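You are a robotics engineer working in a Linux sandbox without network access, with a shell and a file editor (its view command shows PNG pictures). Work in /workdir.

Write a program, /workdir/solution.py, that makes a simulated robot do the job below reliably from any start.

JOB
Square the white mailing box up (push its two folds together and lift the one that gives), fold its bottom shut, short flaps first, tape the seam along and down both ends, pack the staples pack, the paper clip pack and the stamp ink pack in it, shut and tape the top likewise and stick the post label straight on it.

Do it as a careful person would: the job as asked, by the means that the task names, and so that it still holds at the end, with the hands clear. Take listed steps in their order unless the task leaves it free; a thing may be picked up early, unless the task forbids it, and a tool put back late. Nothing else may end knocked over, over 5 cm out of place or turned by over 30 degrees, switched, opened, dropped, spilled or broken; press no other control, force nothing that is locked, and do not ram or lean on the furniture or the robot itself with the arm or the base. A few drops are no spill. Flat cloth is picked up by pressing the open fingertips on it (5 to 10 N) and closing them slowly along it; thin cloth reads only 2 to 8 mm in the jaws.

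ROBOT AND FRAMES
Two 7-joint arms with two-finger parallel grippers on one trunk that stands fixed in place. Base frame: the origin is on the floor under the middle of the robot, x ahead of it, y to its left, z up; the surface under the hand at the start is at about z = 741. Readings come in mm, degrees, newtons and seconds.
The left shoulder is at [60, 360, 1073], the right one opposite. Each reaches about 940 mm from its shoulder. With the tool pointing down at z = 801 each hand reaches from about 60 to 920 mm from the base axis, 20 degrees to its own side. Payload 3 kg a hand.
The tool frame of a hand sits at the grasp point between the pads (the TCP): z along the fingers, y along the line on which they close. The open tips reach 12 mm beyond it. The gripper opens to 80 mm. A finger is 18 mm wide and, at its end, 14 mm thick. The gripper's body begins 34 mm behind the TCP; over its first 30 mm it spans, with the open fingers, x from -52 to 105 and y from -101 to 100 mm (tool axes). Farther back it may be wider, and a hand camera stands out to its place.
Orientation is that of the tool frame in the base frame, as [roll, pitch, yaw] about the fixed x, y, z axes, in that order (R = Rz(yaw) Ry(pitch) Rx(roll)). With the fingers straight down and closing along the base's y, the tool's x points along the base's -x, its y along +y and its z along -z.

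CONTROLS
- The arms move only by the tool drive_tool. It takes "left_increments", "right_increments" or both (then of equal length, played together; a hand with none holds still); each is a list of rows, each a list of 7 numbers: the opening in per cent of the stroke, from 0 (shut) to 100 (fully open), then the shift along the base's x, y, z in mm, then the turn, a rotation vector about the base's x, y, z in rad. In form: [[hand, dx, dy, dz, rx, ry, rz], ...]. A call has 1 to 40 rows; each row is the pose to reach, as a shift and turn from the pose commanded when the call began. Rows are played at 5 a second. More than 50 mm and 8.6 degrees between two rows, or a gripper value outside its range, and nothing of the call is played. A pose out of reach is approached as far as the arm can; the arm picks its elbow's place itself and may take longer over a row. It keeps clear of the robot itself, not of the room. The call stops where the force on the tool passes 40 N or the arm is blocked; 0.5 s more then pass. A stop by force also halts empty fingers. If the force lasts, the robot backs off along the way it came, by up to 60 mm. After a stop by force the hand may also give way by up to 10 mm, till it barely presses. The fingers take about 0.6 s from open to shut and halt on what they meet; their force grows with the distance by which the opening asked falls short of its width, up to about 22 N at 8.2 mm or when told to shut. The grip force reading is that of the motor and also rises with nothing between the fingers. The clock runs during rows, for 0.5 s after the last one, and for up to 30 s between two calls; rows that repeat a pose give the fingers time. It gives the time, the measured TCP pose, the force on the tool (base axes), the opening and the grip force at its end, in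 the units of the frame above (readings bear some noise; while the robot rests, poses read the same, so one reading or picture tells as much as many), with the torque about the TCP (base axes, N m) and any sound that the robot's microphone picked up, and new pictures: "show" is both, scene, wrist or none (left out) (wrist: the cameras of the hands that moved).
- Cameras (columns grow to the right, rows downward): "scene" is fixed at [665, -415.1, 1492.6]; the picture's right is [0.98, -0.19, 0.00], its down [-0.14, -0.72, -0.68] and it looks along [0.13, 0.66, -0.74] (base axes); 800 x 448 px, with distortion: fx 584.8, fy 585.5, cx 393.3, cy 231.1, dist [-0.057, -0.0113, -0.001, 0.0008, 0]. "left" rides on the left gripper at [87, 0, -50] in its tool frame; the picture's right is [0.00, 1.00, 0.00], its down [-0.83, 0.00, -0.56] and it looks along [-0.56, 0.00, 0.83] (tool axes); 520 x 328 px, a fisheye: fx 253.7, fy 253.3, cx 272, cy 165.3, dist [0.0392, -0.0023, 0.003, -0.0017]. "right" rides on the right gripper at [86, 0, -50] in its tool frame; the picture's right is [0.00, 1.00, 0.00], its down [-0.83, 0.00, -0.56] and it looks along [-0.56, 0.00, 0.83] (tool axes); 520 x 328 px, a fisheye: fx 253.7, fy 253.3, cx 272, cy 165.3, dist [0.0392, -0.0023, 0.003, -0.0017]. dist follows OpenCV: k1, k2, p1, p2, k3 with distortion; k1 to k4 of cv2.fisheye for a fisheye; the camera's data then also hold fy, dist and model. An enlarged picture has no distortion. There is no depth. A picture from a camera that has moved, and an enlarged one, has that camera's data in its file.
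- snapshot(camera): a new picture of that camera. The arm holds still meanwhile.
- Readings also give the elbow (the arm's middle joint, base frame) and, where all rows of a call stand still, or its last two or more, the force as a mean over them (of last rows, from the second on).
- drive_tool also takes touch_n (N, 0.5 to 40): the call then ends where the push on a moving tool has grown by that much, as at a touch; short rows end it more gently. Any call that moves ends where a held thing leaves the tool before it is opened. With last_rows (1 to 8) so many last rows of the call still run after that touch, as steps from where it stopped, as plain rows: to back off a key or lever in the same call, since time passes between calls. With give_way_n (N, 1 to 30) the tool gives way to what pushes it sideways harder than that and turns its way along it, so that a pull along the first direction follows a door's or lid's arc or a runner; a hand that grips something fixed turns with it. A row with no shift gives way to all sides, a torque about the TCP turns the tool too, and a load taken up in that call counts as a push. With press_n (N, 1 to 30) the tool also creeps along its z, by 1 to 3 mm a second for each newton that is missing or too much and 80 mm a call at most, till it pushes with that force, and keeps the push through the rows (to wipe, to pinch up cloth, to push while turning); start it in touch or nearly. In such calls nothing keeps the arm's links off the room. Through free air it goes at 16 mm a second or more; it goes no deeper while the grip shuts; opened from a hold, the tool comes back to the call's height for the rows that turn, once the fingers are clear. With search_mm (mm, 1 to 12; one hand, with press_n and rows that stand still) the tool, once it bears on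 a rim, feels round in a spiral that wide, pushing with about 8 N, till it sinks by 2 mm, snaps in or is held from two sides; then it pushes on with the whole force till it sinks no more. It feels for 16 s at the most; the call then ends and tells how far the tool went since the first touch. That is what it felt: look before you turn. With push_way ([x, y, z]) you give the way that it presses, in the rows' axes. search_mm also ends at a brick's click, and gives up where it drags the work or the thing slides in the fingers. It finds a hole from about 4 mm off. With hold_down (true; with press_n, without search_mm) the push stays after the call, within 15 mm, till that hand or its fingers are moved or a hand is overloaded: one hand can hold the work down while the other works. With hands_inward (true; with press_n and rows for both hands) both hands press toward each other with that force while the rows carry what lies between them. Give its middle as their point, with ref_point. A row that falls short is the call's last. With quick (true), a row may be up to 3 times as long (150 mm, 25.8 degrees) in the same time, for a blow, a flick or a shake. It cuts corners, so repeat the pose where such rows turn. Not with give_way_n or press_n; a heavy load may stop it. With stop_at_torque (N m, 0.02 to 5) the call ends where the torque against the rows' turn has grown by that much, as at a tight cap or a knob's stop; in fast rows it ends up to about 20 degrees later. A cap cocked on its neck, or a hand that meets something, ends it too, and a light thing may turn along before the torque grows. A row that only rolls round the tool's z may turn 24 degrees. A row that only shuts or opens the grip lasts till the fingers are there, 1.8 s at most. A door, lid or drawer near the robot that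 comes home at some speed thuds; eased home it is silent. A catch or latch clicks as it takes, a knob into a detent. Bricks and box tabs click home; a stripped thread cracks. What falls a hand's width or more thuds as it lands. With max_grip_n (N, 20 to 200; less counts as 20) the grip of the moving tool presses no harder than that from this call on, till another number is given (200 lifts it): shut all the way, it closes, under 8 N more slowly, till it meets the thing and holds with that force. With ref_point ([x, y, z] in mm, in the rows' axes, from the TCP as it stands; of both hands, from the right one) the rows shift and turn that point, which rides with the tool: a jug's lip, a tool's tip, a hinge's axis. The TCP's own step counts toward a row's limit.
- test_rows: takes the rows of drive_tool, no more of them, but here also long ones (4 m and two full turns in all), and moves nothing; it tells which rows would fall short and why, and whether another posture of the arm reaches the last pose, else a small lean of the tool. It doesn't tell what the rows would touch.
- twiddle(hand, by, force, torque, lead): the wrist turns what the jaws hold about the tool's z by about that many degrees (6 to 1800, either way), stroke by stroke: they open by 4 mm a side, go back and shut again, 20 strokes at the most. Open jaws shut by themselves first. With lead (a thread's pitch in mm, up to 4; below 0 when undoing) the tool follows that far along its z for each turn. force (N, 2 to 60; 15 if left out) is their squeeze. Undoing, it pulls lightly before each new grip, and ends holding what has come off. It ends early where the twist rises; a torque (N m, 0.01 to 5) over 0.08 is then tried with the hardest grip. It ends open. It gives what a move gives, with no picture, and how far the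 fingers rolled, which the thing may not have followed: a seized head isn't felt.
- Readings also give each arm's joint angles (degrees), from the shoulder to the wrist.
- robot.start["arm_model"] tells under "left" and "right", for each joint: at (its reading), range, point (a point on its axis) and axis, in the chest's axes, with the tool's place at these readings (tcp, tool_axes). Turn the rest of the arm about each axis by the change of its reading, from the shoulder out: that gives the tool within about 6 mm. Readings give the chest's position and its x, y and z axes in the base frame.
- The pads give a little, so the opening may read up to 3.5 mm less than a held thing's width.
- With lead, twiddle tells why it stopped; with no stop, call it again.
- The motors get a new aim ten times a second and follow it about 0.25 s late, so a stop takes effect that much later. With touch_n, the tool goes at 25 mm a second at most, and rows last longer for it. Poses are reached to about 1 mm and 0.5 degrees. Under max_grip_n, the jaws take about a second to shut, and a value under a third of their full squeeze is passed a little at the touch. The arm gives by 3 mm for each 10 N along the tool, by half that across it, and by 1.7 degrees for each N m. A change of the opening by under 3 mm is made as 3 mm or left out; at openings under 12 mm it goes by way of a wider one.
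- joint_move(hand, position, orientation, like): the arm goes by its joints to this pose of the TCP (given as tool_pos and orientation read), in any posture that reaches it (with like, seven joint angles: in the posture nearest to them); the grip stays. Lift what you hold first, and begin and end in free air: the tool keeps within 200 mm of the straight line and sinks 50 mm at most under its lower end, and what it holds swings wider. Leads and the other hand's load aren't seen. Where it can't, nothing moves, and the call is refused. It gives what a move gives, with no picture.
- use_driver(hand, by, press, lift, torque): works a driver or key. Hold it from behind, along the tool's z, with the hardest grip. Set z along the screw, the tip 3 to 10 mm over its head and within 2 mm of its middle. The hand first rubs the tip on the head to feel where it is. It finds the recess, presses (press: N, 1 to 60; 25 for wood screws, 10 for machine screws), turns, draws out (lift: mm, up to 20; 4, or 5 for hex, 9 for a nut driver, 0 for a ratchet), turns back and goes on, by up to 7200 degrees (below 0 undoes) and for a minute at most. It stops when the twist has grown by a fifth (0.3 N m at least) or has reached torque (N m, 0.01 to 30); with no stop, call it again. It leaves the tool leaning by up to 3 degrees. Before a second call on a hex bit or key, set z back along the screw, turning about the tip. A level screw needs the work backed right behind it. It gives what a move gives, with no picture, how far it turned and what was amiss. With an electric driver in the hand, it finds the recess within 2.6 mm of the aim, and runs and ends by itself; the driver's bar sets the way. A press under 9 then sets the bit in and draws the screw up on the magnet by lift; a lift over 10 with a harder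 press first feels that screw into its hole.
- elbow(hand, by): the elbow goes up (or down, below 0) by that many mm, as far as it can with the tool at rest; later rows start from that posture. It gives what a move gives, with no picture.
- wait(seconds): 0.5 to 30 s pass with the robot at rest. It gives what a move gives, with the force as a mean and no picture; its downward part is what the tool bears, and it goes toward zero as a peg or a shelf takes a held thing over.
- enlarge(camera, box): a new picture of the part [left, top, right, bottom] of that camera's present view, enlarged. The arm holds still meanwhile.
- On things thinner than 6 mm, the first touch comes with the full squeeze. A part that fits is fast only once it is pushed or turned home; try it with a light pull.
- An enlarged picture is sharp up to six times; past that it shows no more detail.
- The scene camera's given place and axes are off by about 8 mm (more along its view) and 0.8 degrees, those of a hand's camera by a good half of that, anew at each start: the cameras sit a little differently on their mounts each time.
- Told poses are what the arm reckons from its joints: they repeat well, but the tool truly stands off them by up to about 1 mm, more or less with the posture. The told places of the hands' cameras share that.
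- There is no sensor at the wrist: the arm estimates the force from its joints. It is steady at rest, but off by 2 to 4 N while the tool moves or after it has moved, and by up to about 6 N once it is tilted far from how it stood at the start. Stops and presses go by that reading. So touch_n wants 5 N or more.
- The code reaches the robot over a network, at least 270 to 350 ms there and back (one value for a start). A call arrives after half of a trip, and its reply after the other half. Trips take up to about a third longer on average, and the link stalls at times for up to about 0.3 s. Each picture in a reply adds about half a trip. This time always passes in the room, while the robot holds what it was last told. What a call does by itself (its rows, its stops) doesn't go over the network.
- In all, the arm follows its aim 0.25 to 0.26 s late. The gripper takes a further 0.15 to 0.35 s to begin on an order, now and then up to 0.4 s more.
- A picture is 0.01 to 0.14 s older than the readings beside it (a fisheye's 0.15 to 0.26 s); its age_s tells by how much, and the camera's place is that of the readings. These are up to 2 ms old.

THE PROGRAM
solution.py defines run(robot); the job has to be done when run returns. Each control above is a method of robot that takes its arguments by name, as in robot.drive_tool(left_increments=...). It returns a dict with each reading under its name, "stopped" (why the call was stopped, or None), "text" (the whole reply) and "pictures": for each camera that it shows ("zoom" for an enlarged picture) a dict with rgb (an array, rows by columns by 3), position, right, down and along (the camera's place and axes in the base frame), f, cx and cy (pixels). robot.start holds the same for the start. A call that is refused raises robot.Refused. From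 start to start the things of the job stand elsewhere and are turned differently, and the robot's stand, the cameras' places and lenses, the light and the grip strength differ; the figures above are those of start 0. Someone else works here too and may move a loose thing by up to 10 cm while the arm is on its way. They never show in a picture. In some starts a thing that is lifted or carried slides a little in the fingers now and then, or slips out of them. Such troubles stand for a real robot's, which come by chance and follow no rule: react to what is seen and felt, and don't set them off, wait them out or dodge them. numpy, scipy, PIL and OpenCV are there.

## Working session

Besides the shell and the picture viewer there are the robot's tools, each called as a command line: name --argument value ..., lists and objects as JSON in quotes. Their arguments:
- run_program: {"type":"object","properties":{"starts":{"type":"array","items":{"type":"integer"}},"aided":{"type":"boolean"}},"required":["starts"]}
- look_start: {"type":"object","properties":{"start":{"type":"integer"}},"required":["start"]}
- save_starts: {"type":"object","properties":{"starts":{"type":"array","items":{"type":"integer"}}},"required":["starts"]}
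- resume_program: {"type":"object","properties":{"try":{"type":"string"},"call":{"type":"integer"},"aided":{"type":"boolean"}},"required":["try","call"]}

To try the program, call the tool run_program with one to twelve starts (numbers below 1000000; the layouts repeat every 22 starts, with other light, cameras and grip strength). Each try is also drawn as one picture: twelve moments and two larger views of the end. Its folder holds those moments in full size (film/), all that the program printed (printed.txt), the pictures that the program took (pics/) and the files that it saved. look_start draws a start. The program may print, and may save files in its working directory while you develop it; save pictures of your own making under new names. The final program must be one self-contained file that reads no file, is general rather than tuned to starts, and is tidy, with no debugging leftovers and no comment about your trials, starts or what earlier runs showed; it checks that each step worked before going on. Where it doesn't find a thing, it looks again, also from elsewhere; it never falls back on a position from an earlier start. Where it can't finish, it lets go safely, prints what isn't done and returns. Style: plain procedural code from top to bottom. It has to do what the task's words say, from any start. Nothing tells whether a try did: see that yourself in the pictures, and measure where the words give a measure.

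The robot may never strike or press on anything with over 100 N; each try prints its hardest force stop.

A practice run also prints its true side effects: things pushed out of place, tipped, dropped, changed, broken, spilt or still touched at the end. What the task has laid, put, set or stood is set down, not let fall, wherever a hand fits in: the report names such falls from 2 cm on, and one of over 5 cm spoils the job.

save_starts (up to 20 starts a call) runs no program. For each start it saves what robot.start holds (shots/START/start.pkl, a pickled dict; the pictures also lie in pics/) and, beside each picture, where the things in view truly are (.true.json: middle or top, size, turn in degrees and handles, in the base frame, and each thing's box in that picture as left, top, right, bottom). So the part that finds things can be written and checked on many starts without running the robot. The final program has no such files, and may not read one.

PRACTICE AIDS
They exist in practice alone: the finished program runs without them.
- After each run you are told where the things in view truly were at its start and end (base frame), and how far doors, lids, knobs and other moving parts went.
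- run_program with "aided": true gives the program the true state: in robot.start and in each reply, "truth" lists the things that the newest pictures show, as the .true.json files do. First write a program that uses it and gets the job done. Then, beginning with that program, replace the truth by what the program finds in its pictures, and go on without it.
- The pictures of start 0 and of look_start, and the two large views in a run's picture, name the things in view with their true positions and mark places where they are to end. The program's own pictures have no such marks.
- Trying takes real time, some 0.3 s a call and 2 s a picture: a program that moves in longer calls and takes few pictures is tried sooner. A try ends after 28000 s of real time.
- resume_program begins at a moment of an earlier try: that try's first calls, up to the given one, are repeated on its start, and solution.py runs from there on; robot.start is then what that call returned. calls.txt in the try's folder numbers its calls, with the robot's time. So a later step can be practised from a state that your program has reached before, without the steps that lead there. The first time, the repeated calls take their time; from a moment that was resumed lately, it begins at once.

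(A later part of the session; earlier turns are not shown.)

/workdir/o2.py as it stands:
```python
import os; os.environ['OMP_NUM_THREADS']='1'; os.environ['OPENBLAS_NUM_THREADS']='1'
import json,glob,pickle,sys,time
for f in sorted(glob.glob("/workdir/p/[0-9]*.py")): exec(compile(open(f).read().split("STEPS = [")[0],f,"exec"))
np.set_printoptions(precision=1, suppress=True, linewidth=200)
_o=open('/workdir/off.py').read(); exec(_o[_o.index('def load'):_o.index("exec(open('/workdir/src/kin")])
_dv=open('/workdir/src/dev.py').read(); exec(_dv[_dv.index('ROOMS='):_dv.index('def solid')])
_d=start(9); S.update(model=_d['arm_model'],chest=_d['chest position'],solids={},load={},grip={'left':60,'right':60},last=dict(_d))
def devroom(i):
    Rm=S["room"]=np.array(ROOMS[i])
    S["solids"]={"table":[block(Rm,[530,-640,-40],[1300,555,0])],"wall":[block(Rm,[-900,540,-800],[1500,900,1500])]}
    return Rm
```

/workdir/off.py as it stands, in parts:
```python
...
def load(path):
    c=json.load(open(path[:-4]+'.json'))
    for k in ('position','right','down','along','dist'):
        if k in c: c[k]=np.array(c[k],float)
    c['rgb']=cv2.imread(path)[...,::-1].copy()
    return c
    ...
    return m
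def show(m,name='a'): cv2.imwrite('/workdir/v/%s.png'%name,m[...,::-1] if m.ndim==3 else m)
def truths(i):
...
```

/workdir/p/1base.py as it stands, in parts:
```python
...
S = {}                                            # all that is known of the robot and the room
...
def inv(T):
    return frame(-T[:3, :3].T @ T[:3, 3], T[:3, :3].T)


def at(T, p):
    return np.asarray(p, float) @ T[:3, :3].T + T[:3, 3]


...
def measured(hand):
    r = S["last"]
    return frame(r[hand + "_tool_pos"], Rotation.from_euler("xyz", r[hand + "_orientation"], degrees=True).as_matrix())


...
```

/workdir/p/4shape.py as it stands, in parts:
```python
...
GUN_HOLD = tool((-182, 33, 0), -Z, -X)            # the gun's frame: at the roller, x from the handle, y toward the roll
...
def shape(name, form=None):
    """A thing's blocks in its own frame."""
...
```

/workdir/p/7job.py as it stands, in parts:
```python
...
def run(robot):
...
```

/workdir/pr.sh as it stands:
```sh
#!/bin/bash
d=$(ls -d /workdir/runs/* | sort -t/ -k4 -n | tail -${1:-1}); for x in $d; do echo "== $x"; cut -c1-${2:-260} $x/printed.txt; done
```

run_program --starts '[0,7,13,4]' --aided true

```text
start 0: the program ran to its end; ended at 471 s after 253 calls; force stops 0; side effects: ct box back bottom is still touched; ct gun is still touched; picture: runs/059_start0/film.png
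truly, at the start (base frame, mm): white mailing box middle [712.0, 249.0, 742.0], turned -83.0 degrees; staples pack middle [644.0, 546.0, 766.0], turned -72.0 degrees; white mailing box inside top [668.0, 244.0, 819.0], turned -83.0 degrees; paper clip pack middle [731.0, 568.0, 764.0], turned -82.0 degrees; stamp ink pack middle [711.0, 465.0, 767.0], turned 12.0 degrees; post label middle [859.0, -61.0, 816.0], turned -76.0 degrees; white mailing box back bottom flap middle [642.0, 90.0, 751.0], turned to 0.0 degrees (shut 90.0, open 0.0); white mailing box right bottom flap middle [650.0, 55.0, 745.0], turned to -0.0 degrees (shut 90.0, open 0.0); white mailing box left bottom flap middle [624.0, 274.0, 749.0], turned to 0.0 degrees (shut 90.0, open 0.0); order board middle [698.0, 518.0, 745.0], turned -76.0 degrees; white mailing box front bottom flap middle [624.0, 238.0, 742.0], turned to 0.0 degrees (shut 90.0, open 0.0); white mailing box back wall middle [730.0, 100.0, 751.0], turned to 178.0 degrees (shut 90.0, open 0.0); white mailing box right wall middle [734.0, 65.0, 745.0], turned to 2.0 degrees (shut 90.0, open 0.0); white mailing box left wall middle [708.0, 284.0, 749.0], turned to 2.0 degrees (shut 90.0, open 0.0); white mailing box right top flap middle [819.0, 76.0, 745.0], turned to -0.0 degrees (shut 90.0, open 0.0); white mailing box back top flap middle [818.0, 111.0, 751.0], turned to 0.0 degrees (shut 90.0, open 0.0)
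truly, at the end (base frame, mm): white mailing box middle [540.0, 165.0, 867.0], turned -15.0 degrees; white mailing box inside top [561.0, 239.0, 912.0], turned -15.0 degrees; paper clip pack middle [731.0, 568.0, 764.0], turned -82.0 degrees; stamp ink pack middle [711.0, 465.0, 767.0], turned 12.0 degrees; post label middle [859.0, -61.0, 816.0], turned -76.0 degrees; white mailing box back bottom flap middle [576.0, 274.0, 917.0], turned to 90.7 degrees (shut 90.0, open 0.0); red tape gun middle [613.0, 208.0, 1079.0], turned 25.0 degrees; white mailing box back wall middle [586.0, 311.0, 867.0], turned to 92.0 degrees (shut 90.0, open 0.0); white mailing box right bottom flap middle [635.0, 219.0, 907.0], turned to 100.8 degrees (shut 90.0, open 0.0); white mailing box front bottom flap middle [548.0, 193.0, 942.0], turned to 50.2 degrees (shut 90.0, open 0.0); white mailing box left bottom flap middle [492.0, 256.0, 911.0], turned to 94.0 degrees (shut 90.0, open 0.0); white mailing box right wall middle [671.0, 208.0, 867.0], turned to 88.0 degrees (shut 90.0, open 0.0); white mailing box back top flap middle [585.0, 309.0, 778.0], turned to 3.1 degrees (shut 90.0, open 0.0); white mailing box right top flap middle [671.0, 208.0, 782.0], turned to -0.0 degrees (shut 90.0, open 0.0); white mailing box front top flap middle [540.0, 164.0, 778.0], turned to -0.4 degrees (shut 90.0, open 0.0); white mailing box left top flap middle [455.0, 268.0, 782.0], turned to 0.0 degrees (shut 90.0, open 0.0)
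truly, parts that move: white mailing box back bottom flap turns from 90 (shut) to 0 (open) degrees: 0 at the start, 0 to 90.7 on the way, 90.7 at the end; white mailing box right bottom flap turns from 90 (shut) to 0 (open) degrees: -0 at the start, -0.2 to 152.5 on the way, 100.8 at the end; white mailing box left bottom flap turns from 90 (shut) to 0 (open) degrees: 0 at the start, 0 to 153.2 on the way, 94 at the end; white mailing box front bottom flap turns from 90 (shut) to 0 (open) degrees: 0 at the start, 0 to 90.4 on the way, 50.2 at the end; white mailing box back wall turns from 90 (shut) to 0 (open) degrees: 178 at the start, 45 to 178 on the way, 92 at the end; white mailing box right wall turns from 90 (shut) to 0 (open) degrees: 2 at the start, 2 to 135 on the way, 88 at the end; white mailing box left wall turns from 90 (shut) to 0 (open) degrees: 2 at the start, 2 to 135 on the way, 88 at the end; white mailing box right top flap turns from 90 (shut) to 0 (open) degrees: -0 at the start, -0 to -0 on the way, -0 at the end
8] 0.3 baw=90 lw=90 rw=90
== 3 fold the bottom's short flaps call 141 clock 251 real 198 cpu 10
  check box off [0. 0.] -0.0 
  locate box off [0.1 0.5] -0.0 lbof=93 rbof=93 baw=90 lw=90 rw=90
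== 4 turn it for taping call 162 clock 293 real 233 cpu 11
place [ 120. -575.    0.] -1.0 room 25 clear 17
turn left [  19.4   22.6   12.9  -12.    16.5   -8.7   18.6   22.4 -195.2 -224.6 -128.6 -159.1  -47.    22.6  -72.6    7.9]
  check box off [0. 0.] -0.0 
  locate box off [ 2.4 -1.3] -0.2 lbof=93 rbof=92 baw=93 lw=87 rw=87
== 5 fold the bottom's long flaps call 182 clock 328 real 264 cpu 16
  check box off [0. 0.] -0.0 
  locate box off [ 0. -1.] -0.0 babof=53 fbof=53 lbof=93 rbof=92 baw=93 lw=87 rw=87
== 6 tape the bottom call 209 clock 399 real 320 cpu 17
  locate tape gun off [0. 0.] 0.0 
  check tape gun off [0. 0.] 0.0 
  check box off [0. 0.] -0.0 
 gun cmd [120.   0. 133.] is [126.1  -0.4 133.4] F [ 2.8  3.  -1.6] FL [-4.8 -0.3 29.2] w 22.2 
 gun cmd [120.   0. 178.] is [121.1   0.7 178.8] F [ 0.7  2.7 -1.5] FL [-4.6  0.  29.3] w 22.1 
 gun cmd [120.4   0.  183.2] is [120.5   1.2 183.5] F [-1.4  0.5 -4.3] FL [-4.7 -0.5 29.4] w 22.1 
 gun cmd [117.6   0.  188. ] is [117.8   0.5 188.3] F [-0.9  2.1 -4.6] FL [-4.7 -0.1 29.4] w 22.1 
 gun cmd [105.3   0.  189.1] is [105.1   0.4 189.5] F [-2.7  1.3 -2.2] FL [-4.5 -0.4 29.1] w 22.1 
 gun cmd [ 93.   0. 185.] is [ 92.6   0.8 187.1] F [-0.5  2.5 -0.8] FL [-4.7 -0.7 29.7] w 22.1 
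 gun cmd [ 36.   0. 185.] is [ 35.6   1.3 186.8] F [-0.5  2.2  4.4] FL [-4.3 -0.7 29.3] w 22.1 
Stopped: a hand fell short of its way
Not done: tape the bottom; turn it over; spread the top's long flaps; turn it for packing; pack the staples pack; pack the paper clip pack; pack the stamp ink pack; fold the top's short flaps; turn it back for taping; fold the top's long flaps; tape the top; stick the label on
  File "solution.py", line 1067, in run
    step(*arguments)
    ~~~~^^^^^^^^^^^^
  File "solution.py", line 807, in tape_seam
    heard += go("right", T, step=6, turn=3)
             ~~^^^^^^^^^^^^^^^^^^^^^^^^^^^^
  File "solution.py", line 153, in go
    return move({hand: poses}, **options)
  File "solution.py", line 147, in move

at call 250 L [578.  273.2 933.1] F[-7.9 -1.6 30.7] w79.5 R [ 583.7  201.4 1113.8] F[6.9 0.6 8.3] w26.4 right hand out of reach, approached as far as the arm can: row 12 (row 12: the arm would meet the other arm; short by 4.0 mm and 0.0 degrees)
babof=91 fbof=50 lbof=94 rbof=101 batf=3 baw=92 lw=88 rw=88

start 7: the program ran to its end; ended at 752 s after 417 calls; force stops 0; side effects: ct staples is still touched; picture: runs/059_start7/film.png
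truly, at the start (base frame, mm): staples pack middle [829.0, 139.0, 775.0], turned -101.0 degrees; white mailing box inside top [651.0, -142.0, 828.0], turned -110.0 degrees; paper clip pack middle [916.0, 116.0, 773.0], turned -111.0 degrees; stamp ink pack middle [849.0, 36.0, 776.0], turned -17.0 degrees; post label middle [707.0, -487.0, 825.0], turned -133.0 degrees; white mailing box back wall middle [641.0, -298.0, 761.0], turned to 178.0 degrees (shut 90.0, open 0.0); white mailing box back bottom flap middle [557.0, -267.0, 761.0], turned to 0.0 degrees (shut 90.0, open 0.0); white mailing box back top flap middle [724.0, -329.0, 761.0], turned to 0.0 degrees (shut 90.0, open 0.0); label feeder middle [732.0, -510.0, 787.0], turned -133.0 degrees; white mailing box front bottom flap middle [610.0, -126.0, 751.0], turned to 0.0 degrees (shut 90.0, open 0.0); white mailing box front top flap middle [776.0, -188.0, 751.0], turned to 0.0 degrees (shut 90.0, open 0.0); white mailing box left wall middle [705.0, -124.0, 758.0], turned to 2.0 degrees (shut 90.0, open 0.0); red tape gun middle [518.0, -576.0, 779.0], turned -110.0 degrees; white mailing box left bottom flap middle [626.0, -95.0, 758.0], turned to 0.0 degrees (shut 90.0, open 0.0); white mailing box left top flap middle [785.0, -154.0, 758.0], turned to 0.0 degrees (shut 90.0, open 0.0); order board middle [862.0, 89.0, 754.0], turned -105.0 degrees
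truly, at the end (base frame, mm): white mailing box middle [678.0, -196.0, 802.0], turned -131.0 degrees; staples pack middle [607.0, 64.0, 1151.0], turned -137.0 degrees; white mailing box inside top [620.0, -146.0, 757.0], turned -131.0 degrees; paper clip pack middle [916.0, 116.0, 773.0], turned -111.0 degrees; stamp ink pack middle [849.0, 36.0, 776.0], turned -17.0 degrees; post label middle [707.0, -487.0, 825.0], turned -133.0 degrees; white mailing box left top flap middle [691.0, -63.0, 887.0], turned to -0.2 degrees (shut 90.0, open 0.0); white mailing box back top flap middle [532.0, -78.0, 871.0], turned to -62.1 degrees (shut 90.0, open 0.0); white mailing box right top flap middle [545.0, -232.0, 887.0], turned to 0.3 degrees (shut 90.0, open 0.0); red tape gun middle [518.0, -577.0, 779.0], turned -110.0 degrees; white mailing box right wall middle [545.0, -232.0, 802.0], turned to 87.5 degrees (shut 90.0, open 0.0); white mailing box back wall middle [558.0, -100.0, 802.0], turned to 92.5 degrees (shut 90.0, open 0.0); white mailing box left wall middle [691.0, -63.0, 802.0], turned to 87.5 degrees (shut 90.0, open 0.0); white mailing box front top flap middle [704.0, -218.0, 870.0], turned to -62.7 degrees (shut 90.0, open 0.0); white mailing box left bottom flap middle [667.0, -93.0, 755.0], turned to 90.0 degrees (shut 90.0, open 0.0); white mailing box back bottom flap middle [587.0, -125.0, 752.0], turned to 90.3 degrees (shut 90.0, open 0.0)
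truly, parts that move: white mailing box back wall turns from 90 (shut) to 0 (open) degrees: 178 at the start, 45 to 178 on the way, 92.5 at the end; white mailing box back bottom flap turns from 90 (shut) to 0 (open) degrees: 0 at the start, 0 to 90.4 on the way, 90.3 at the end; white mailing box back top flap turns from 90 (shut) to 0 (open) degrees: 0 at the start, -105.5 to 0.7 on the way, -62.1 at the end; white mailing box front bottom flap turns from 90 (shut) to 0 (open) degrees: 0 at the start, 0 to 90.4 on the way, 90.3 at the end; white mailing box front top flap turns from 90 (shut) to 0 (open) degrees: 0 at the start, -106.6 to 0.7 on the way, -62.7 at the end; white mailing box left wall turns from 90 (shut) to 0 (open) degrees: 2 at the start, 2 to 135 on the way, 87.5 at the end; white mailing box left bottom flap turns from 90 (shut) to 0 (open) degrees: 0 at the start, 0 to 151.9 on the way, 90 at the end; white mailing box left top flap turns from 90 (shut) to 0 (open) degrees: 0 at the start, -0.2 to 0 on the way, -0.2 at the end
.5 27.1] w 22.0 heard: snap
  locate box off [-2.1 -0. ] -0.0 babof=90 fbof=90 lbof=92 rbof=93 baw=92 lw=88 rw=88
== 7 turn it over call 287 clock 542 real 471 cpu 19
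  check box off [0. 0.] -0.0 
  locate box off [ 0.2 -1.6] -0.7 babof=90 fbof=90 lbof=91 rbof=92 baw=92 lw=88 rw=88
  check box off [ 0. -0.] -0.0 
  locate box off [-0.5 -0.1] -2.0 babof=90 fbof=90 lbof=90 rbof=91 baw=92 lw=88 rw=88
== 8 spread the top's long flaps call 350 clock 649 real 544 cpu 23
  check box off [0. 0.] -0.0 
  locate box off [-1.  -0.3] -0.0 babof=90 fbof=90 rbof=90 batf=-62 ftf=-63 baw=92 lw=88 rw=88
== 9 turn it for packing call 372 clock 687 real 573 cpu 24
place [ 140.  -589.8    0. ] -39.0 room 13 clear 48
turn right [ -16.5  -38.6 -179.4  -42.   -15.    16.4    9.2   18.8   10.    -5.7   23.2   18.8   23.2   18.8   11.8   18. ]
  check box off [0. 0.] -0.0 
  locate box off [-0.2  3.7] -2.4 babof=90 lbof=90 rbof=90 batf=-62 ftf=-63 baw=92 lw=88 rw=88
== 10 pack the staples pack call 394 clock 724 real 605 cpu 27
  locate staples pack off [ 0. -0.] 0.0 
hold [ 10.   -2.4   7.5  -7.5   5.  -13.    0.6 -21.9]
  check staples pack off [ 0. -0.] 0.0 
staples pack L [823.6 112.2 789.3] F[-1.  -1.7  0. ] w44.3 
refused it found no way there; nothing moved [  41.5   29.2   -4.1   87.7    0.9   45.7 -179.8]
refused it found no way there; nothing moved [  46.3   25.9   -9.6   84.8   16.8   53.  -184. ]
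refused it found no way there; nothing moved [ 27.2  42.2   5.4  59.7   4.   76.6 -46.4]
refused it found no way there; nothing moved [ 31.8  39.   10.4  53.1  -6.9 104.4 -42.8]
Stopped: no clear way for the left arm
Not done: pack the staples pack; pack the paper clip pack; pack the stamp ink pack; fold the top's short flaps; turn it back for taping; fold the top's long flaps; tape the top; stick the label on
  File "solution.py", line 1067, in run
    step(*arguments)
    ~~~~^^^^^^^^^^^^
  File "solution.py", line 863, in stow
    way = approach("box", {"left": stowing_way(name, more)}, size - 5, lambda F: facing(F, 90))["left"]
          ~~~~~~~~^^^^^^^^^^^^^^^^^^^^^^^^^^^^^^^^^^^^^^^^^^^^^^^^^^^^^^^^^^^^^^^^^^^^^^^^^^^^^
  File "solution.py", line 608, in approach
    travel(hand, placed(before, ways)[hand], i == 0)
    ~~~~~~^^^^^^^^^^^^^^^^^^^^^^^^^^^^^^^^^^^^^^^^^^
  File "solution.py", line 366, in travel

at call 414 L [ 589.9   40.4 1161.5] F[ 2.9  0.2 -2.1] w44.3 R [ 375.3 -450.1 1069.8] F[-0.6  0.7 -0.7] w79.9 
babof=90 lbof=90 batf=-62 ftf=-63 baw=92 lw=88 rw=88

start 13: the program ran to its end; ended at 1220 s after 664 calls; force stops 0; side effects: none; picture: runs/059_start13/film.png
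truly, at the start (base frame, mm): white mailing box middle [724.0, -136.0, 733.0], turned -86.0 degrees; staples pack middle [827.0, 138.0, 757.0], turned -98.0 degrees; white mailing box inside top [679.0, -139.0, 810.0], turned -86.0 degrees; paper clip pack middle [915.0, 119.0, 754.0], turned -108.0 degrees; stamp ink pack middle [850.0, 36.0, 757.0], turned -14.0 degrees; post label middle [765.0, -531.0, 806.0], turned -99.0 degrees; white mailing box back bottom flap middle [646.0, -292.0, 742.0], turned to 0.2 degrees (shut 90.0, open 0.0); white mailing box right bottom flap middle [652.0, -326.0, 735.0], turned to -0.0 degrees (shut 90.0, open 0.0); white mailing box left bottom flap middle [636.0, -107.0, 740.0], turned to 0.0 degrees (shut 90.0, open 0.0); white mailing box front bottom flap middle [635.0, -142.0, 733.0], turned to 0.0 degrees (shut 90.0, open 0.0); red tape gun middle [604.0, -532.0, 760.0], turned -111.0 degrees; white mailing box left wall middle [721.0, -101.0, 740.0], turned to 2.0 degrees (shut 90.0, open 0.0); white mailing box back wall middle [734.0, -285.0, 742.0], turned to 178.0 degrees (shut 90.0, open 0.0)
truly, at the end (base frame, mm): white mailing box middle [649.0, -15.0, 784.0], turned -17.0 degrees; post label middle [641.0, -49.0, 836.0], turned -106.0 degrees; white mailing box back top flap middle [618.0, -126.0, 834.0], turned to 90.5 degrees (shut 90.0, open 0.0); white mailing box front top flap middle [638.0, -51.0, 834.0], turned to 90.5 degrees (shut 90.0, open 0.0); white mailing box left top flap middle [558.0, -67.0, 828.0], turned to 93.6 degrees (shut 90.0, open 0.0); white mailing box back wall middle [606.0, -163.0, 784.0], turned to 91.0 degrees (shut 90.0, open 0.0); white mailing box right top flap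 middle [698.0, -111.0, 828.0], turned to 93.9 degrees (shut 90.0, open 0.0); white mailing box left wall middle [521.0, -56.0, 784.0], turned to 89.0 degrees (shut 90.0, open 0.0); white mailing box back bottom flap middle [618.0, -126.0, 733.0], turned to 90.0 degrees (shut 90.0, open 0.0); white mailing box right wall middle [735.0, -122.0, 784.0], turned to 89.0 degrees (shut 90.0, open 0.0); order board middle [860.0, 96.0, 735.0], turned -105.0 degrees; red tape gun middle [587.0, -525.0, 760.0], turned -101.0 degrees
truly, parts that move: white mailing box back bottom flap turns from 90 (shut) to 0 (open) degrees: 0.2 at the start, 0.2 to 90.5 on the way, 90 at the end; white mailing box right bottom flap turns from 90 (shut) to 0 (open) degrees: -0 at the start, -0.1 to 154 on the way, 90.5 at the end; white mailing box left bottom flap turns from 90 (shut) to 0 (open) degrees: 0 at the start, 0 to 151.7 on the way, 89.8 at the end; white mailing box front bottom flap turns from 90 (shut) to 0 (open) degrees: 0 at the start, 0 to 90.6 on the way, 90.1 at the end; white mailing box left wall turns from 90 (shut) to 0 (open) degrees: 2 at the start, 2 to 135 on the way, 89 at the end; white mailing box back wall turns from 90 (shut) to 0 (open) degrees: 178 at the start, 45 to 178 on the way, 91 at the end; white mailing box left top flap turns from 90 (shut) to 0 (open) degrees: 0 at the start, -0.2 to 152.8 on the way, 93.6 at the end; white mailing box front top flap turns from 90 (shut) to 0 (open) degrees: 0 at the start, -106.7 to 90.5 on the way, 90.5 at the end
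he top call 546 clock 1006 real 882 cpu 40
  locate tape gun off [1.  0.2] 0.0 
  check tape gun off [ 0. -0.] 0.0 
  check box off [0. 0.] 0.0 
 gun cmd [120.  -0.  59.] is [126.   -0.8  58.1] F [ 3.2 -2.7 -6.9] FL [-4.7  1.2 25.2] w 22.0 heard: rip
 gun cmd [120.  -0. 104.] is [124.   -1.5 103.8] F [ 0.6 -2.6 -6.4] FL [-4.   1.2 24.8] w 22.0 
 gun cmd [120.4  -0.  109.2] is [120.6  -0.6 108.8] F [-2.9 -0.9 -7.8] FL [-3.9  1.2 24.4] w 22.0 
 gun cmd [117.6  -0.  114. ] is [117.7  -0.7 113.2] F [-2.2 -0.8 -6.3] FL [-4.   1.5 24.6] w 22.0 
 gun cmd [105.3  -0.  115.1] is [105.2  -0.1 116.6] F [-0.7 -1.7  0.3] FL [-3.3  1.  24.1] w 22.0 heard: rip
 gun cmd [ 93.   0. 111.] is [ 92.8  -0.1 116.4] F [-0.6 -0.9  8.8] FL [-2.9  1.3 23.5] w 22.0 
 gun cmd [ 36.   0. 111.] is [ 36.    0.6 116.4] F [-0.7 -1.7  9.5] FL [-3.3  1.2 23.9] w 22.0 heard: rip, rip
 gun cmd [-40.  -0. 111.] is [-39.    0.3 116.4] F [-0.4  0.5  9.4] FL [-8.4  0.8 26.6] w 22.0 heard: rip, rip
 gun cmd [-103.     0.   111.5] is [-100.3    0.5  116.6] F [ 0.4 -1.3 10.7] FL [-8.7  0.8 27.2] w 22.0 heard: rip, rip
 gun cmd [-113.    0.  112.] is [-117.9   -0.5  111.9] F [-4.4 -3.  -4.3] FL [-8.   0.4 26.3] w 22.0 
 gun cmd [-116.5   -0.   112.3] is [-116.3   -0.3  112.2] F [-3.2 -1.7 -6.5] FL [-9.   2.6 27.6] w 22.0 
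 gun cmd [-120.1   -0.   111.1] is [-120.1   -0.3  111.3] F [-1.8 -1.8 -7.8] FL [-8.1  1.9 27.2] w 22.0 
 gun cmd [-122.3   -0.   107.7] is [-122.7   -0.5  107.4] F [-1.1 -2.1 -6.3] FL [-7.8  1.8 27.1] w 22.0 
 gun cmd [-122.   -0.  104.] is [-124.1    0.2  103.3] F [-4.5 -1.9 -5.8] FL [-6.7  1.7 26.1] w 22.0 heard: rip
 gun cmd [-120.   -0.   96.] is [-124.1   -0.    93.6] F [-6.2 -1.6 -6.3] FL [-5.7  1.7 26.1] w 22.0 
 gun cmd [-119.   -0.   63.] is [-123.3    0.1   60. ] F [-7.5 -0.8 -5.5] FL [-4.5  1.1 25.6] w 22.0 heard: rip
 gun cmd [-119.   -0.   63.] is [-122.2    0.1   61.4] F [-6.8 -1.9 -7.2] FL [-4.6  1.6 25.8] w 22.0 
  ! 596 drive_tool heard: snap
 gun cmd [-119.    0.   63.] is [-124.4    0.1   61.1] F [-8.1 -1.5 -6.3] FL [-3.6  0.7 24.9] w 22.0 heard: snap
refused it found no way there; nothing moved [-93.5  52.9 119.  167.3 147.3   0.7 -24.5]
  locate box off [ 1.2 -0.7] 0.0 babof=90 batf=91 ftf=90 ltf=94 rtf=95 baw=91 lw=89 rw=89
== 17 stick the label on call 618 clock 1140 real 1049 cpu 42
  locate label off [0. 0.] 0.0 
  check label off [0. 0.] 0.0 
  check box off [0. 0.] 0.0 
  locate box off [0. 0.] 0.0 babof=90 batf=90 ftf=90 ltf=94 rtf=94 baw=91 lw=89 rw=89

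start 4: the program ran to its end; ended at 811 s after 458 calls; force stops 0; side effects: none; picture: runs/059_start4/film.png
truly, at the start (base frame, mm): white mailing box middle [742.0, 20.0, 740.0], turned -90.0 degrees; staples pack middle [799.0, 300.0, 764.0], turned -86.0 degrees; white mailing box inside top [698.0, 21.0, 817.0], turned -90.0 degrees; paper clip pack middle [889.0, 299.0, 761.0], turned -96.0 degrees; stamp ink pack middle [844.0, 204.0, 764.0], turned -2.0 degrees; post label middle [826.0, -346.0, 814.0], turned -90.0 degrees; white mailing box left bottom flap middle [657.0, 56.0, 747.0], turned to 0.0 degrees (shut 90.0, open 0.0); white mailing box front bottom flap middle [653.0, 21.0, 740.0], turned to 0.0 degrees (shut 90.0, open 0.0); white mailing box left wall middle [742.0, 55.0, 747.0], turned to 2.0 degrees (shut 90.0, open 0.0); order board middle [844.0, 259.0, 742.0], turned -90.0 degrees; white mailing box back bottom flap middle [652.0, -129.0, 749.0], turned to 0.0 degrees (shut 90.0, open 0.0); white mailing box right bottom flap middle [656.0, -164.0, 743.0], turned to -0.0 degrees (shut 90.0, open 0.0); white mailing box left top flap middle [827.0, 55.0, 747.0], turned to 0.0 degrees (shut 90.0, open 0.0); white mailing box back wall middle [741.0, -130.0, 749.0], turned to 178.0 degrees (shut 90.0, open 0.0); white mailing box front top flap middle [831.0, 19.0, 740.0], turned to 0.0 degrees (shut 90.0, open 0.0); white mailing box right wall middle [741.0, -165.0, 743.0], turned to 2.0 degrees (shut 90.0, open 0.0)
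truly, at the end (base frame, mm): white mailing box middle [706.0, -20.0, 791.0], turned -135.0 degrees; staples pack middle [635.0, 47.0, 760.0], turned -45.0 degrees; white mailing box inside top [651.0, 34.0, 746.0], turned -135.0 degrees; paper clip pack middle [682.0, -1.0, 759.0], turned -136.0 degrees; stamp ink pack middle [844.0, 205.0, 764.0], turned -3.0 degrees; post label middle [826.0, -346.0, 814.0], turned -90.0 degrees; order board middle [844.0, 259.0, 742.0], turned -90.0 degrees; white mailing box left wall middle [728.0, 111.0, 791.0], turned to 87.5 degrees (shut 90.0, open 0.0); white mailing box left top flap middle [728.0, 111.0, 876.0], turned to 0.7 degrees (shut 90.0, open 0.0); white mailing box left bottom flap middle [702.0, 83.0, 744.0], turned to 89.9 degrees (shut 90.0, open 0.0); white mailing box front bottom flap middle [679.0, 7.0, 740.0], turned to 90.2 degrees (shut 90.0, open 0.0); white mailing box back bottom flap middle [620.0, 57.0, 740.0], turned to 90.2 degrees (shut 90.0, open 0.0); white mailing box front top flap middle [730.0, -44.0, 858.0], turned to -63.8 degrees (shut 90.0, open 0.0); white mailing box back wall middle [593.0, 84.0, 791.0], turned to 92.5 degrees (shut 90.0, open 0.0); white mailing box back top flap middle [569.0, 108.0, 859.0], turned to -62.9 degrees (shut 90.0, open 0.0); white mailing box right top flap middle [570.0, -47.0, 876.0], turned to 0.0 degrees (shut 90.0, open 0.0)
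truly, parts that move: white mailing box left bottom flap turns from 90 (shut) to 0 (open) degrees: 0 at the start, 0 to 152.6 on the way, 89.9 at the end; white mailing box front bottom flap turns from 90 (shut) to 0 (open) degrees: 0 at the start, 0 to 90.4 on the way, 90.2 at the end; white mailing box left wall turns from 90 (shut) to 0 (open) degrees: 2 at the start, 2 to 135 on the way, 87.5 at the end; white mailing box back bottom flap turns from 90 (shut) to 0 (open) degrees: 0 at the start, 0 to 90.4 on the way, 90.2 at the end; white mailing box right bottom flap turns from 90 (shut) to 0 (open) degrees: -0 at the start, -0.1 to 151.4 on the way, 89.9 at the end; white mailing box left top flap turns from 90 (shut) to 0 (open) degrees: 0 at the start, -0.2 to 0.7 on the way, 0.7 at the end; white mailing box back wall turns from 90 (shut) to 0 (open) degrees: 178 at the start, 45 to 178 on the way, 92.5 at the end; white mailing box front top flap turns from 90 (shut) to 0 (open) degrees: 0 at the start, -108.4 to 1.2 on the way, -63.8 at the end
abof=90 fbof=90 rbof=90 batf=-63 ftf=-64 baw=92 lw=88 rw=88
== 9 turn it for packing call 366 clock 667 real 564 cpu 23
place [ 120. -525.    0.] -42.0 room 13 clear 29
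turn left [ 24.5  17.5 -54.1  11.8 -20.3  16.8  24.5   8.1 -21.5 -41.5 -21.1   8.8  24.5 -27.7  11.4 -27.8]
  check box off [0. 0.] 0.0 
  locate box off [-0.2  3.9] -2.6 babof=90 lbof=90 rbof=90 batf=-63 ftf=-64 baw=92 lw=88 rw=88
== 10 pack the staples pack call 389 clock 706 real 597 cpu 26
  locate staples pack off [0. 0.] -0.0 
hold [10.  10.   7.5  7.5  5.   5.   2.5  2.5]
  check staples pack off [0. 0.] -0.0 
staples pack L [801.2 272.5 777.1] F[-1.1  0.1  1.3] w44.5 
  check box off [0. 0.] 0.0 
down L [654.   27.5 772.9] F[ 0.5 -1.1  1.9] w44.5 
staples pack [-20.9  -0.4  22. ] 0
== 11 pack the paper clip pack call 415 clock 746 real 636 cpu 28
  locate paper clip pack off [0. 0.] 0.0 
hold [  10.  -164.9    7.5 -166.6    5.  -207.9    2.5 -216.1]
  check paper clip pack off [0. 0.] 0.0 
paper clip pack L [875.8 300.4 772.3] F[-0.5 -0.2 -0.4] w65.0 
  check box off [-0.4  0.4] 0.0 
down L [671.5   9.2 770.9] F[-3.1  1.1  7.7] w64.7 
paper clip pack [47.4  0.  21. ] 3
== 12 pack the stamp ink pack call 443 clock 789 real 674 cpu 29
  locate stamp ink pack off [-0.  1.] -1.0 
hold [   9.4  -52.7    7.3  -75.6    5.  -253.6    2.5 -144.7]
  check stamp ink pack off [0. 0.] -0.0 
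  ! 455 drive_tool the left forearm leant on something, up to 15 N | stopped in row 6 (left hand): the arm was blocked (forearm on something outside); the commanded pose is now the measured one
Stopped: stopped in row 6 (left hand): the arm was blocked (forearm on something outside); the commanded pose is now the measured one
Not done: pack the stamp ink pack; fold the top's short flaps; turn it back for taping; fold the top's long flaps; tape the top; stick the label on
  File "solution.py", line 1067, in run
    step(*arguments)
    ~~~~^^^^^^^^^^^^
  File "solution.py", line 856, in stow
    go("left", above, on, step=15)
    ~~^^^^^^^^^^^^^^^^^^^^^^^^^^^^
  File "solution.py", line 153, in go
    return move({hand: poses}, **options)
  File "solution.py", line 147, in move

at call 455 L [856.5 205.2 791. ] F[-0.7  0.1  1. ] w60.1 R [ 486.9 -325.8 1058.3] F[ 0.6  0.6 -0.1] w80.0 the left forearm leant on something, up to 15 N | stopped in row 6 (left hand): the arm was blocked (forearm on something outside); the commanded pose is now the measured one
babof=90 fbof=90 lbof=90 batf=-63 ftf=-64 baw=92 lw=88
```

```bash
cd /workdir
cat > tile.py <<'E'
import sys,glob,cv2,numpy as np,os
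# usage: tile.py [-r run[_start]] [-c cols] [-w width] patterns...
a=sys.argv[1:]; run=sorted(glob.glob('/workdir/runs/*'),key=lambda p:int(os.path.basename(p).split('_')[0]))[-1]; cols=2; W=800; out='a'
while a and a[0] in('-r','-c','-w','-o'):
    if a[0]=='-r': k=a[1].split('_'); run=glob.glob('/workdir/runs/%03d_start%s'%(int(k[0]),k[1] if k[1:] else '*'))[0]
    if a[0]=='-c': cols=int(a[1])
    if a[0]=='-w': W=int(a[1])
    if a[0]=='-o': out=a[1]
    a=a[2:]
fs=[]
for p in a or ['*']:
    if p=='film': fs+=sorted(glob.glob(run+'/film/*.png'))
    elif p.startswith('/'): fs+=sorted(glob.glob(run+p))
    elif ':' in p:
        lo,hi=p.split(':'); fs+=[f for f in sorted(glob.glob(run+'/pics/*.png'),key=lambda f:int(os.path.basename(f).split('_')[0]))][int(lo) if lo else None:int(hi) if hi else None]
    else: fs+=[f for f in sorted(glob.glob(run+'/pics/*'+p+'*.png')) if '/000_' not in f]
m0=cv2.imread(fs[0]); H=int(W*m0.shape[0]/m0.shape[1]); ims=[]
for f in fs:
    m=cv2.imread(f); J=f[:-4]+".json"; m=m[::-1,::-1] if os.path.exists(J) and __import__("json").load(open(J))["down"][2]>0.3 else m; s=min(W/m.shape[1],H/m.shape[0]); m=cv2.resize(m,None,fx=s,fy=s,interpolation=cv2.INTER_AREA if s<1 else cv2.INTER_CUBIC)
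    c=np.zeros((H,W,3),np.uint8); c[:m.shape[0],:m.shape[1]]=m[:H,:W]; c=(255*(c/255.)**0.8).astype(np.uint8); cv2.putText(c,os.path.basename(f)[:-4],(4,16),0,0.5,(0,255,255),1); ims.append(c)
while len(ims)%cols: ims.append(ims[0]*0)
cv2.imwrite('/workdir/v/%s.png'%out,np.vstack([np.hstack(ims[i:i+cols]) for i in range(0,len(ims),cols)])); print(run,len(fs))
E
ls runs/059_start0/film; python3 tile.py -r 59_0 -c 3 -w 560 -8:
```

```text
00_0s.png
01_35s.png
02_52s.png
03_87s.png
04_119s.png
05_150s.png
06_194s.png
07_240s.png
08_327s.png
09_412s.png
10_440s.png
11_471s.png
/workdir/runs/059_start0 8
```

View /workdir/v/a.png

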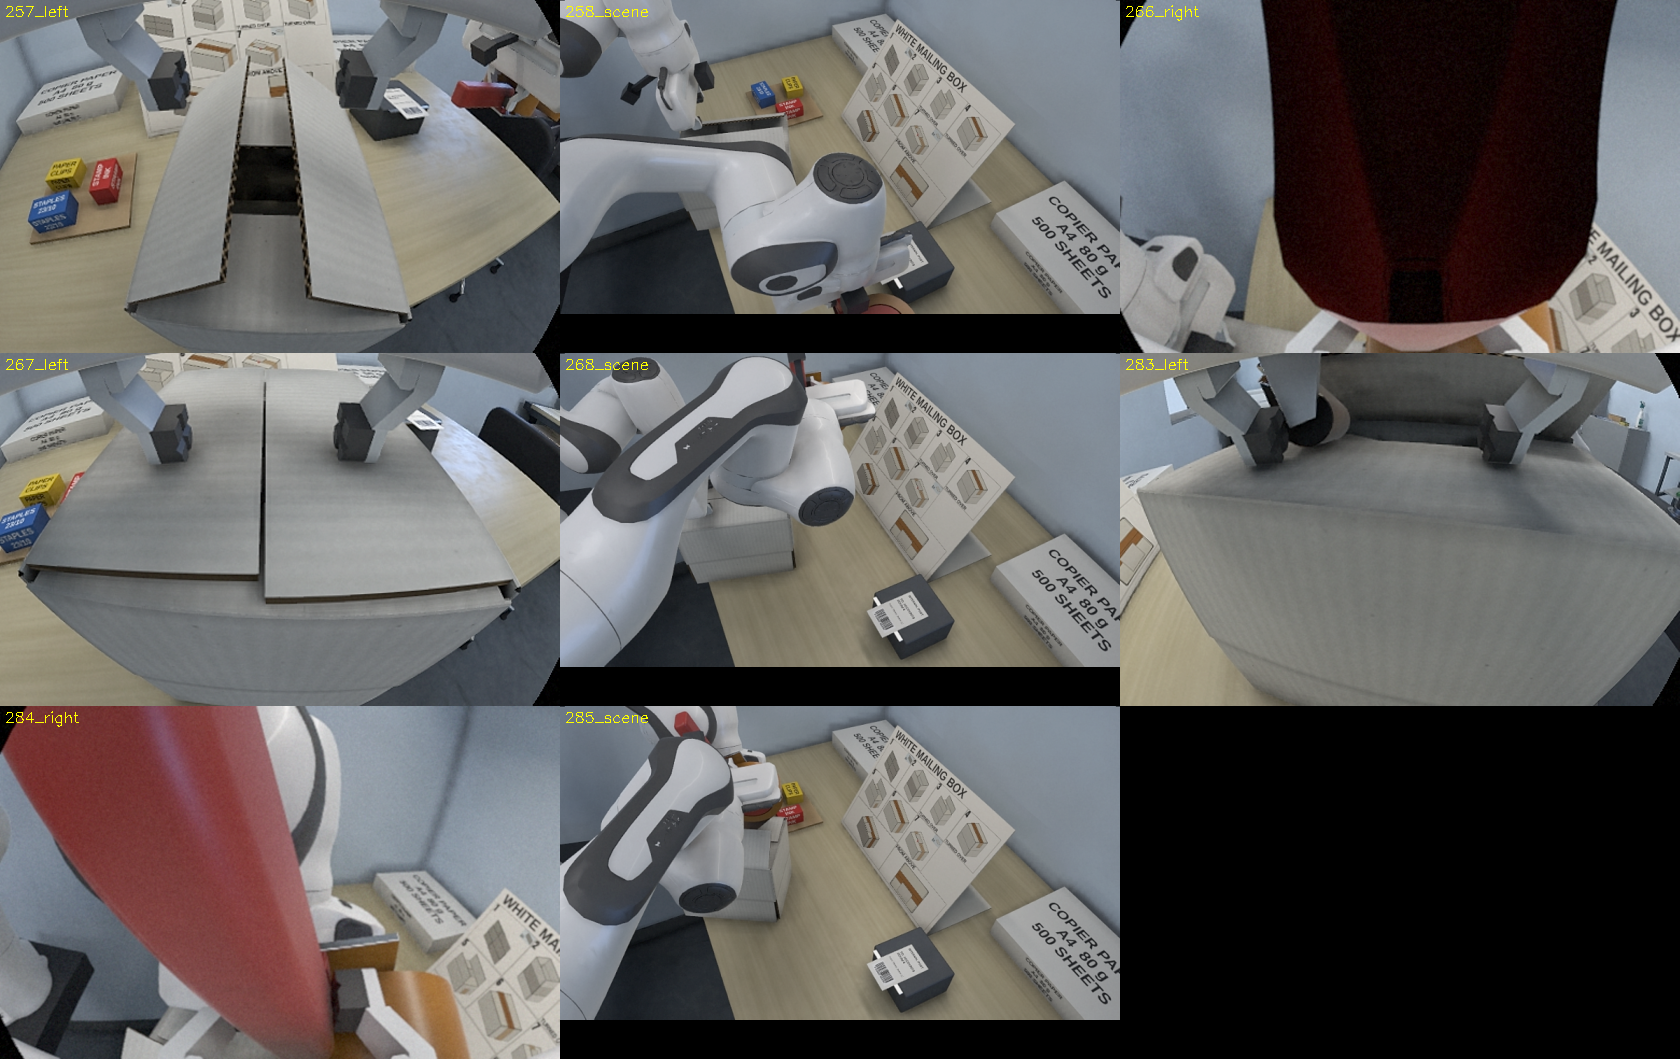

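```bash
cd /workdir && cat > t.py <<'E'
exec(open('o2.py').read())
ims=[]
for r in sorted(glob.glob('runs/059_*')):
    for f in sorted(glob.glob(r+'/rec*.pkl')):
        d=pickle.load(open(f,'rb'))
        if d['step'] in (6,16) and d['kind']=='check' and d['name']=='box':
            S['last']=d['last']; t=d['T'].get('red tape gun')
            if t: print(r,f[-7:],at(inv(measured('right')),t['centre']), {k:v for k,v in t.items() if k not in('centre','box','name')})
    fs=sorted(glob.glob(r+'/pics/*.png'),key=lambda f:int(os.path.basename(f).split('_')[0]))
    for a,b,c in zip(fs,fs[1:],fs[2:]):
        if a.endswith('right.png') and b.endswith('left.png') and c.endswith('scene.png') and '000_' not in a: ims.append(a)
print(ims)
m=[(255*(cv2.imread(f)/255.)**0.5).astype(np.uint8) for f in ims]
while len(m)%3: m.append(m[0]*0)
cv2.imwrite('v/a.png',np.vstack([np.hstack(m[i:i+3]) for i in range(0,len(m),3)]))
print(at(inv(GUN_HOLD),(-141.5,50.5,0)))
E
python3 t.py; sed -n 218,252p runs/059_start0/calls.txt | cut -c1-150
```

```text
runs/059_start0 019.pkl [-41.1  16.7   1.7] {'size': [307.0, 125.0, 58.0], 'yaw': -78.0, 'tilt': 1, 'foot_top_z': [886.0, 951.0], 'handles': [[719.0, -103.0, 921.0]], 'call': 227}
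runs/059_start13 019.pkl [-40.2  17.1  -0.3] {'size': [307.0, 125.0, 58.0], 'yaw': -101.0, 'tilt': 0, 'foot_top_z': [881.0, 939.0], 'handles': [[588.0, -429.0, 910.0]], 'call': 228}
runs/059_start13 046.pkl [-40.4  18.   -0.3] {'size': [307.0, 125.0, 58.0], 'yaw': -101.0, 'tilt': 0, 'foot_top_z': [881.0, 940.0], 'handles': [[587.0, -430.0, 911.0]], 'call': 563}
runs/059_start4 019.pkl [-40.1  17.4  -0.1] {'size': [307.0, 125.0, 58.0], 'yaw': -90.0, 'tilt': 0, 'foot_top_z': [888.0, 947.0], 'handles': [[646.0, -339.0, 917.0]], 'call': 226}
runs/059_start7 019.pkl [-41.   17.8  -0.1] {'size': [307.0, 125.0, 58.0], 'yaw': -110.0, 'tilt': 0, 'foot_top_z': [899.0, 958.0], 'handles': [[534.0, -482.0, 928.0]], 'call': 232}
['runs/059_start0/pics/266_right.png', 'runs/059_start13/pics/267_right.png', 'runs/059_start13/pics/609_right.png', 'runs/059_start4/pics/265_right.png', 'runs/059_start7/pics/272_right.png']
[-40.5  17.5   0. ]
218 411.2 s snapshot
219 411.7 s snapshot
220 413.9 s drive_tool
221 415.5 s drive_tool
222 417.9 s drive_tool
223 419.7 s drive_tool
224 422.2 s joint_move
225 423.2 s drive_tool
226 423.5 s snapshot
227 424.0 s snapshot
228 425.8 s drive_tool
229 428.8 s drive_tool
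230 430.8 s joint_move
231 433.1 s joint_move
232 435.9 s joint_move
233 438.3 s joint_move
234 439.3 s drive_tool
235 439.6 s snapshot
236 440.0 s snapshot
237 440.5 s snapshot
238 442.9 s drive_tool
239 445.1 s drive_tool
240 447.6 s drive_tool
241 448.6 s drive_tool
242 449.6 s drive_tool
243 451.1 s drive_tool
244 452.5 s drive_tool
245 455.3 s drive_tool
246 457.3 s drive_tool
247 458.7 s drive_tool
248 464.3 s drive_tool
249 466.5 s drive_tool
250 469.7 s drive_tool
251 470.0 s snapshot
252 470.5 s snapshot
```

View /workdir/v/a.png

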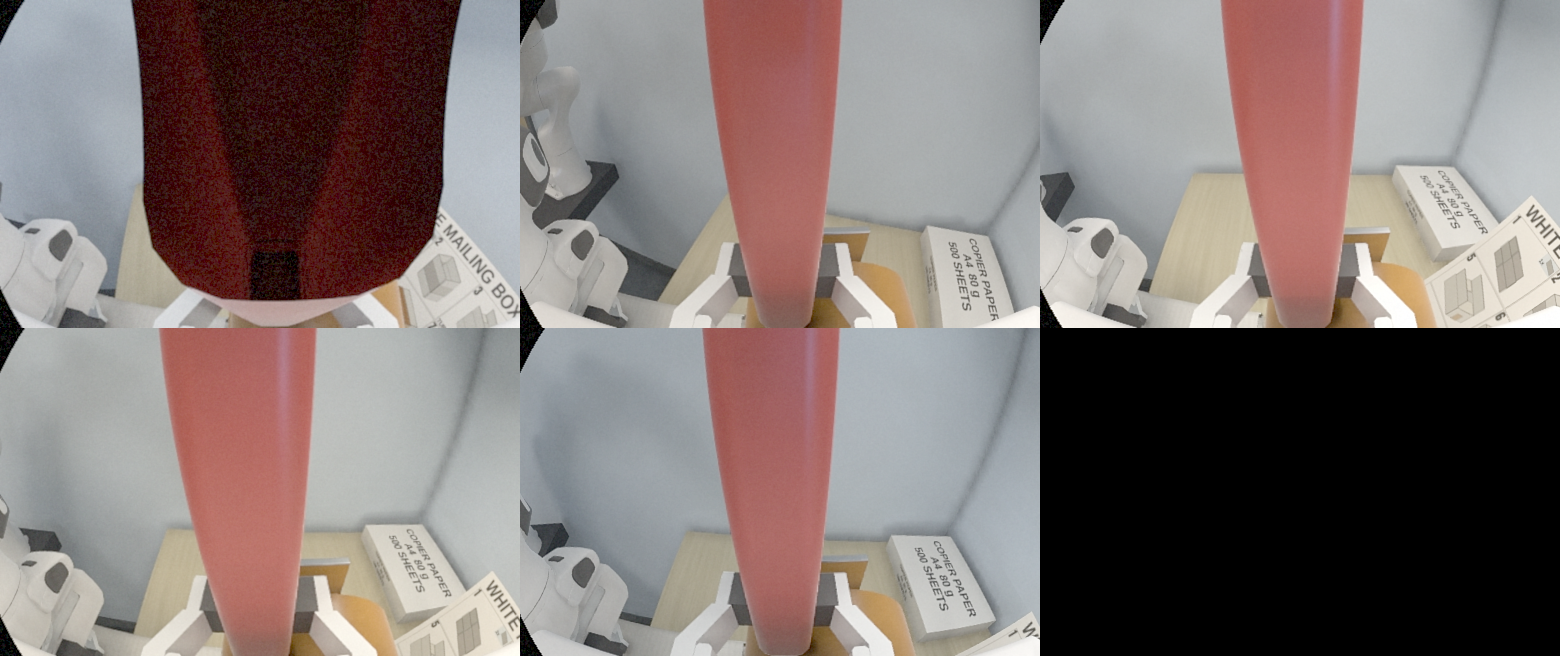

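```bash
cd /workdir && cat > t.py <<'E'
exec(open('o2.py').read())
for r in sorted(glob.glob('runs/059_*'))+['runs/057_start9']:
    for f in sorted(glob.glob(r+'/rec*.pkl')):
        d=pickle.load(open(f,'rb'))
        if d['step'] in (6,16) and d['kind']=='check':
            l=d['last']; print(r,f[-7:],d['name'],l['right_ft_torque'],l['right_wrist_force'],l['right_finger_force'],l['right_gripper_width'],l['right_joint angles'])
E
python3 t.py; grep -A3 "^22[0-9] \|^23[0-9] " runs/059_start0/log.txt | head; tail -12 runs/059_start7/log.txt; tail -5 runs/059_start4/log.txt; python3 tile.py -r 59_4 -c 3 -w 600 -- -3: 2>/dev/null || python3 tile.py -r 59_4 -c 3 -w 600 -3:
```

```text
runs/059_start0 018.pkl tape gun [0.17, 0.35, 0.1] [1.6, -1.5, -0.5] 0.1 59.8 [33.0, 41.9, -19.4, 89.7, 16.8, 51.2, 85.5]
runs/059_start0 019.pkl box [0.23, 0.36, 0.15] [1.1, 0.4, -5.5] 21.6 22.1 [33.2, 37.6, -20.0, 89.1, 14.9, 55.9, 86.6]
runs/059_start13 018.pkl tape gun [-0.13, -0.23, 0.15] [-0.7, 1.2, -0.7] 0.0 60.1 [1.4, 17.6, -14.0, 131.3, 8.3, 31.7, 82.1]
runs/059_start13 019.pkl box [0.35, -0.07, -0.01] [-0.4, -0.1, -4.2] 31.8 22.0 [1.6, 11.3, -14.7, 130.9, 4.9, 38.2, 84.5]
runs/059_start13 045.pkl tape gun [-0.04, -0.29, 0.09] [0.0, 0.1, -0.5] 0.1 60.1 [-0.7, 17.6, -12.1, 131.0, 7.0, 32.2, 82.7]
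runs/059_start13 046.pkl box [0.24, -0.05, 0.01] [0.5, -0.3, -4.9] 31.6 22.0 [1.4, 11.3, -14.6, 130.8, 4.5, 38.3, 84.4]
runs/059_start4 018.pkl tape gun [0.02, -0.03, 0.06] [1.2, -0.2, -0.5] 0.1 59.8 [4.5, 23.7, -7.8, 119.2, 5.1, 37.4, 83.2]
runs/059_start4 019.pkl box [0.35, 0.04, -0.07] [0.1, -0.4, -5.6] 26.3 22.0 [6.0, 18.4, -9.4, 118.7, 4.3, 43.3, 83.7]
runs/059_start7 018.pkl tape gun [-0.17, 0.19, 0.04] [0.6, 0.7, -0.6] 0.1 60.1 [-19.2, 8.9, -1.4, 140.1, 0.8, 31.3, 88.8]
runs/059_start7 019.pkl box [0.28, 0.24, -0.09] [1.5, -0.2, -6.0] 43.2 22.0 [-17.2, 2.3, -3.4, 139.2, 0.1, 38.4, 89.4]
runs/057_start9 018.pkl tape gun [-0.05, 0.04, 0.06] [1.0, 0.6, 1.3] 0.1 60.0 [-7.7, 19.2, 5.0, 126.3, -2.6, 34.7, 83.0]
runs/057_start9 019.pkl box [0.27, -0.06, -0.04] [-0.9, 0.1, -3.9] 41.7 22.1 [-6.4, 13.4, 3.7, 125.8, -0.9, 40.7, 81.9]
runs/057_start9 045.pkl tape gun [0.12, -0.04, 0.06] [0.0, 0.0, 1.7] 0.1 60.0 [-7.4, 19.2, 4.8, 126.3, -2.4, 34.7, 82.8]
runs/057_start9 046.pkl box [0.05, 0.04, -0.02] [-0.2, 1.5, -2.1] 41.6 22.1 [-5.9, 13.4, 3.4, 125.8, -0.7, 40.9, 81.9]
223 travel left [ 22.1  -9.7  -3.1 141.   -5.7  39.4  22.2] room 22
229 travel right [ 2.1 62.1 61.  61.7 50.8 36.6 69.8] room 25
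229 route right free 24 ends 24
372 travel left [  5.  -17.6   2.2 137.8   0.8  59.7   6.7] room 34
375 travel right [ 20.   37.9   2.2  79.9  -1.5  62.2 -50.6] room 52
385 travel right [ 10.8 -16.1  -0.1 135.1   2.9  57.9 -39.2] room 39
387 travel left [ 17.8  13.3  17.6 100.7  -1.5  63.5 -40.1] room 60
392 travel right [-10.3 -40.6  -5.2 155.8  -3.8  64.7 -12.6] room 18
394 travel left [15.8 35.7  0.5 81.1 -0.3 63.1  1.4] room 48
399 travel left [ 5.5 67.4 14.5 45.8  7.2 67.5 87.4] room 12
406 travel left [  44.3   33.8   -2.2   90.6    1.2   35.5 -179.2] room 19
406 route left free 45 ends 59
408 route left free 74 ends 74
410 route left free 74 ends 74
412 route left free 53 ends 74
429 travel left [  -1.5   29.5   32.   109.5  -17.1   20.9 -186.5] room 14
429 route left free 40 ends 57
443 travel left [10.6 36.2  1.  82.  -0.7 61.7  1.2] room 47
443 route left free 48 ends 67
449 travel left [ -20.1   63.9   45.4   75.8  -62.    43.2 -141.1] room 9
/workdir/runs/059_start4 3
```

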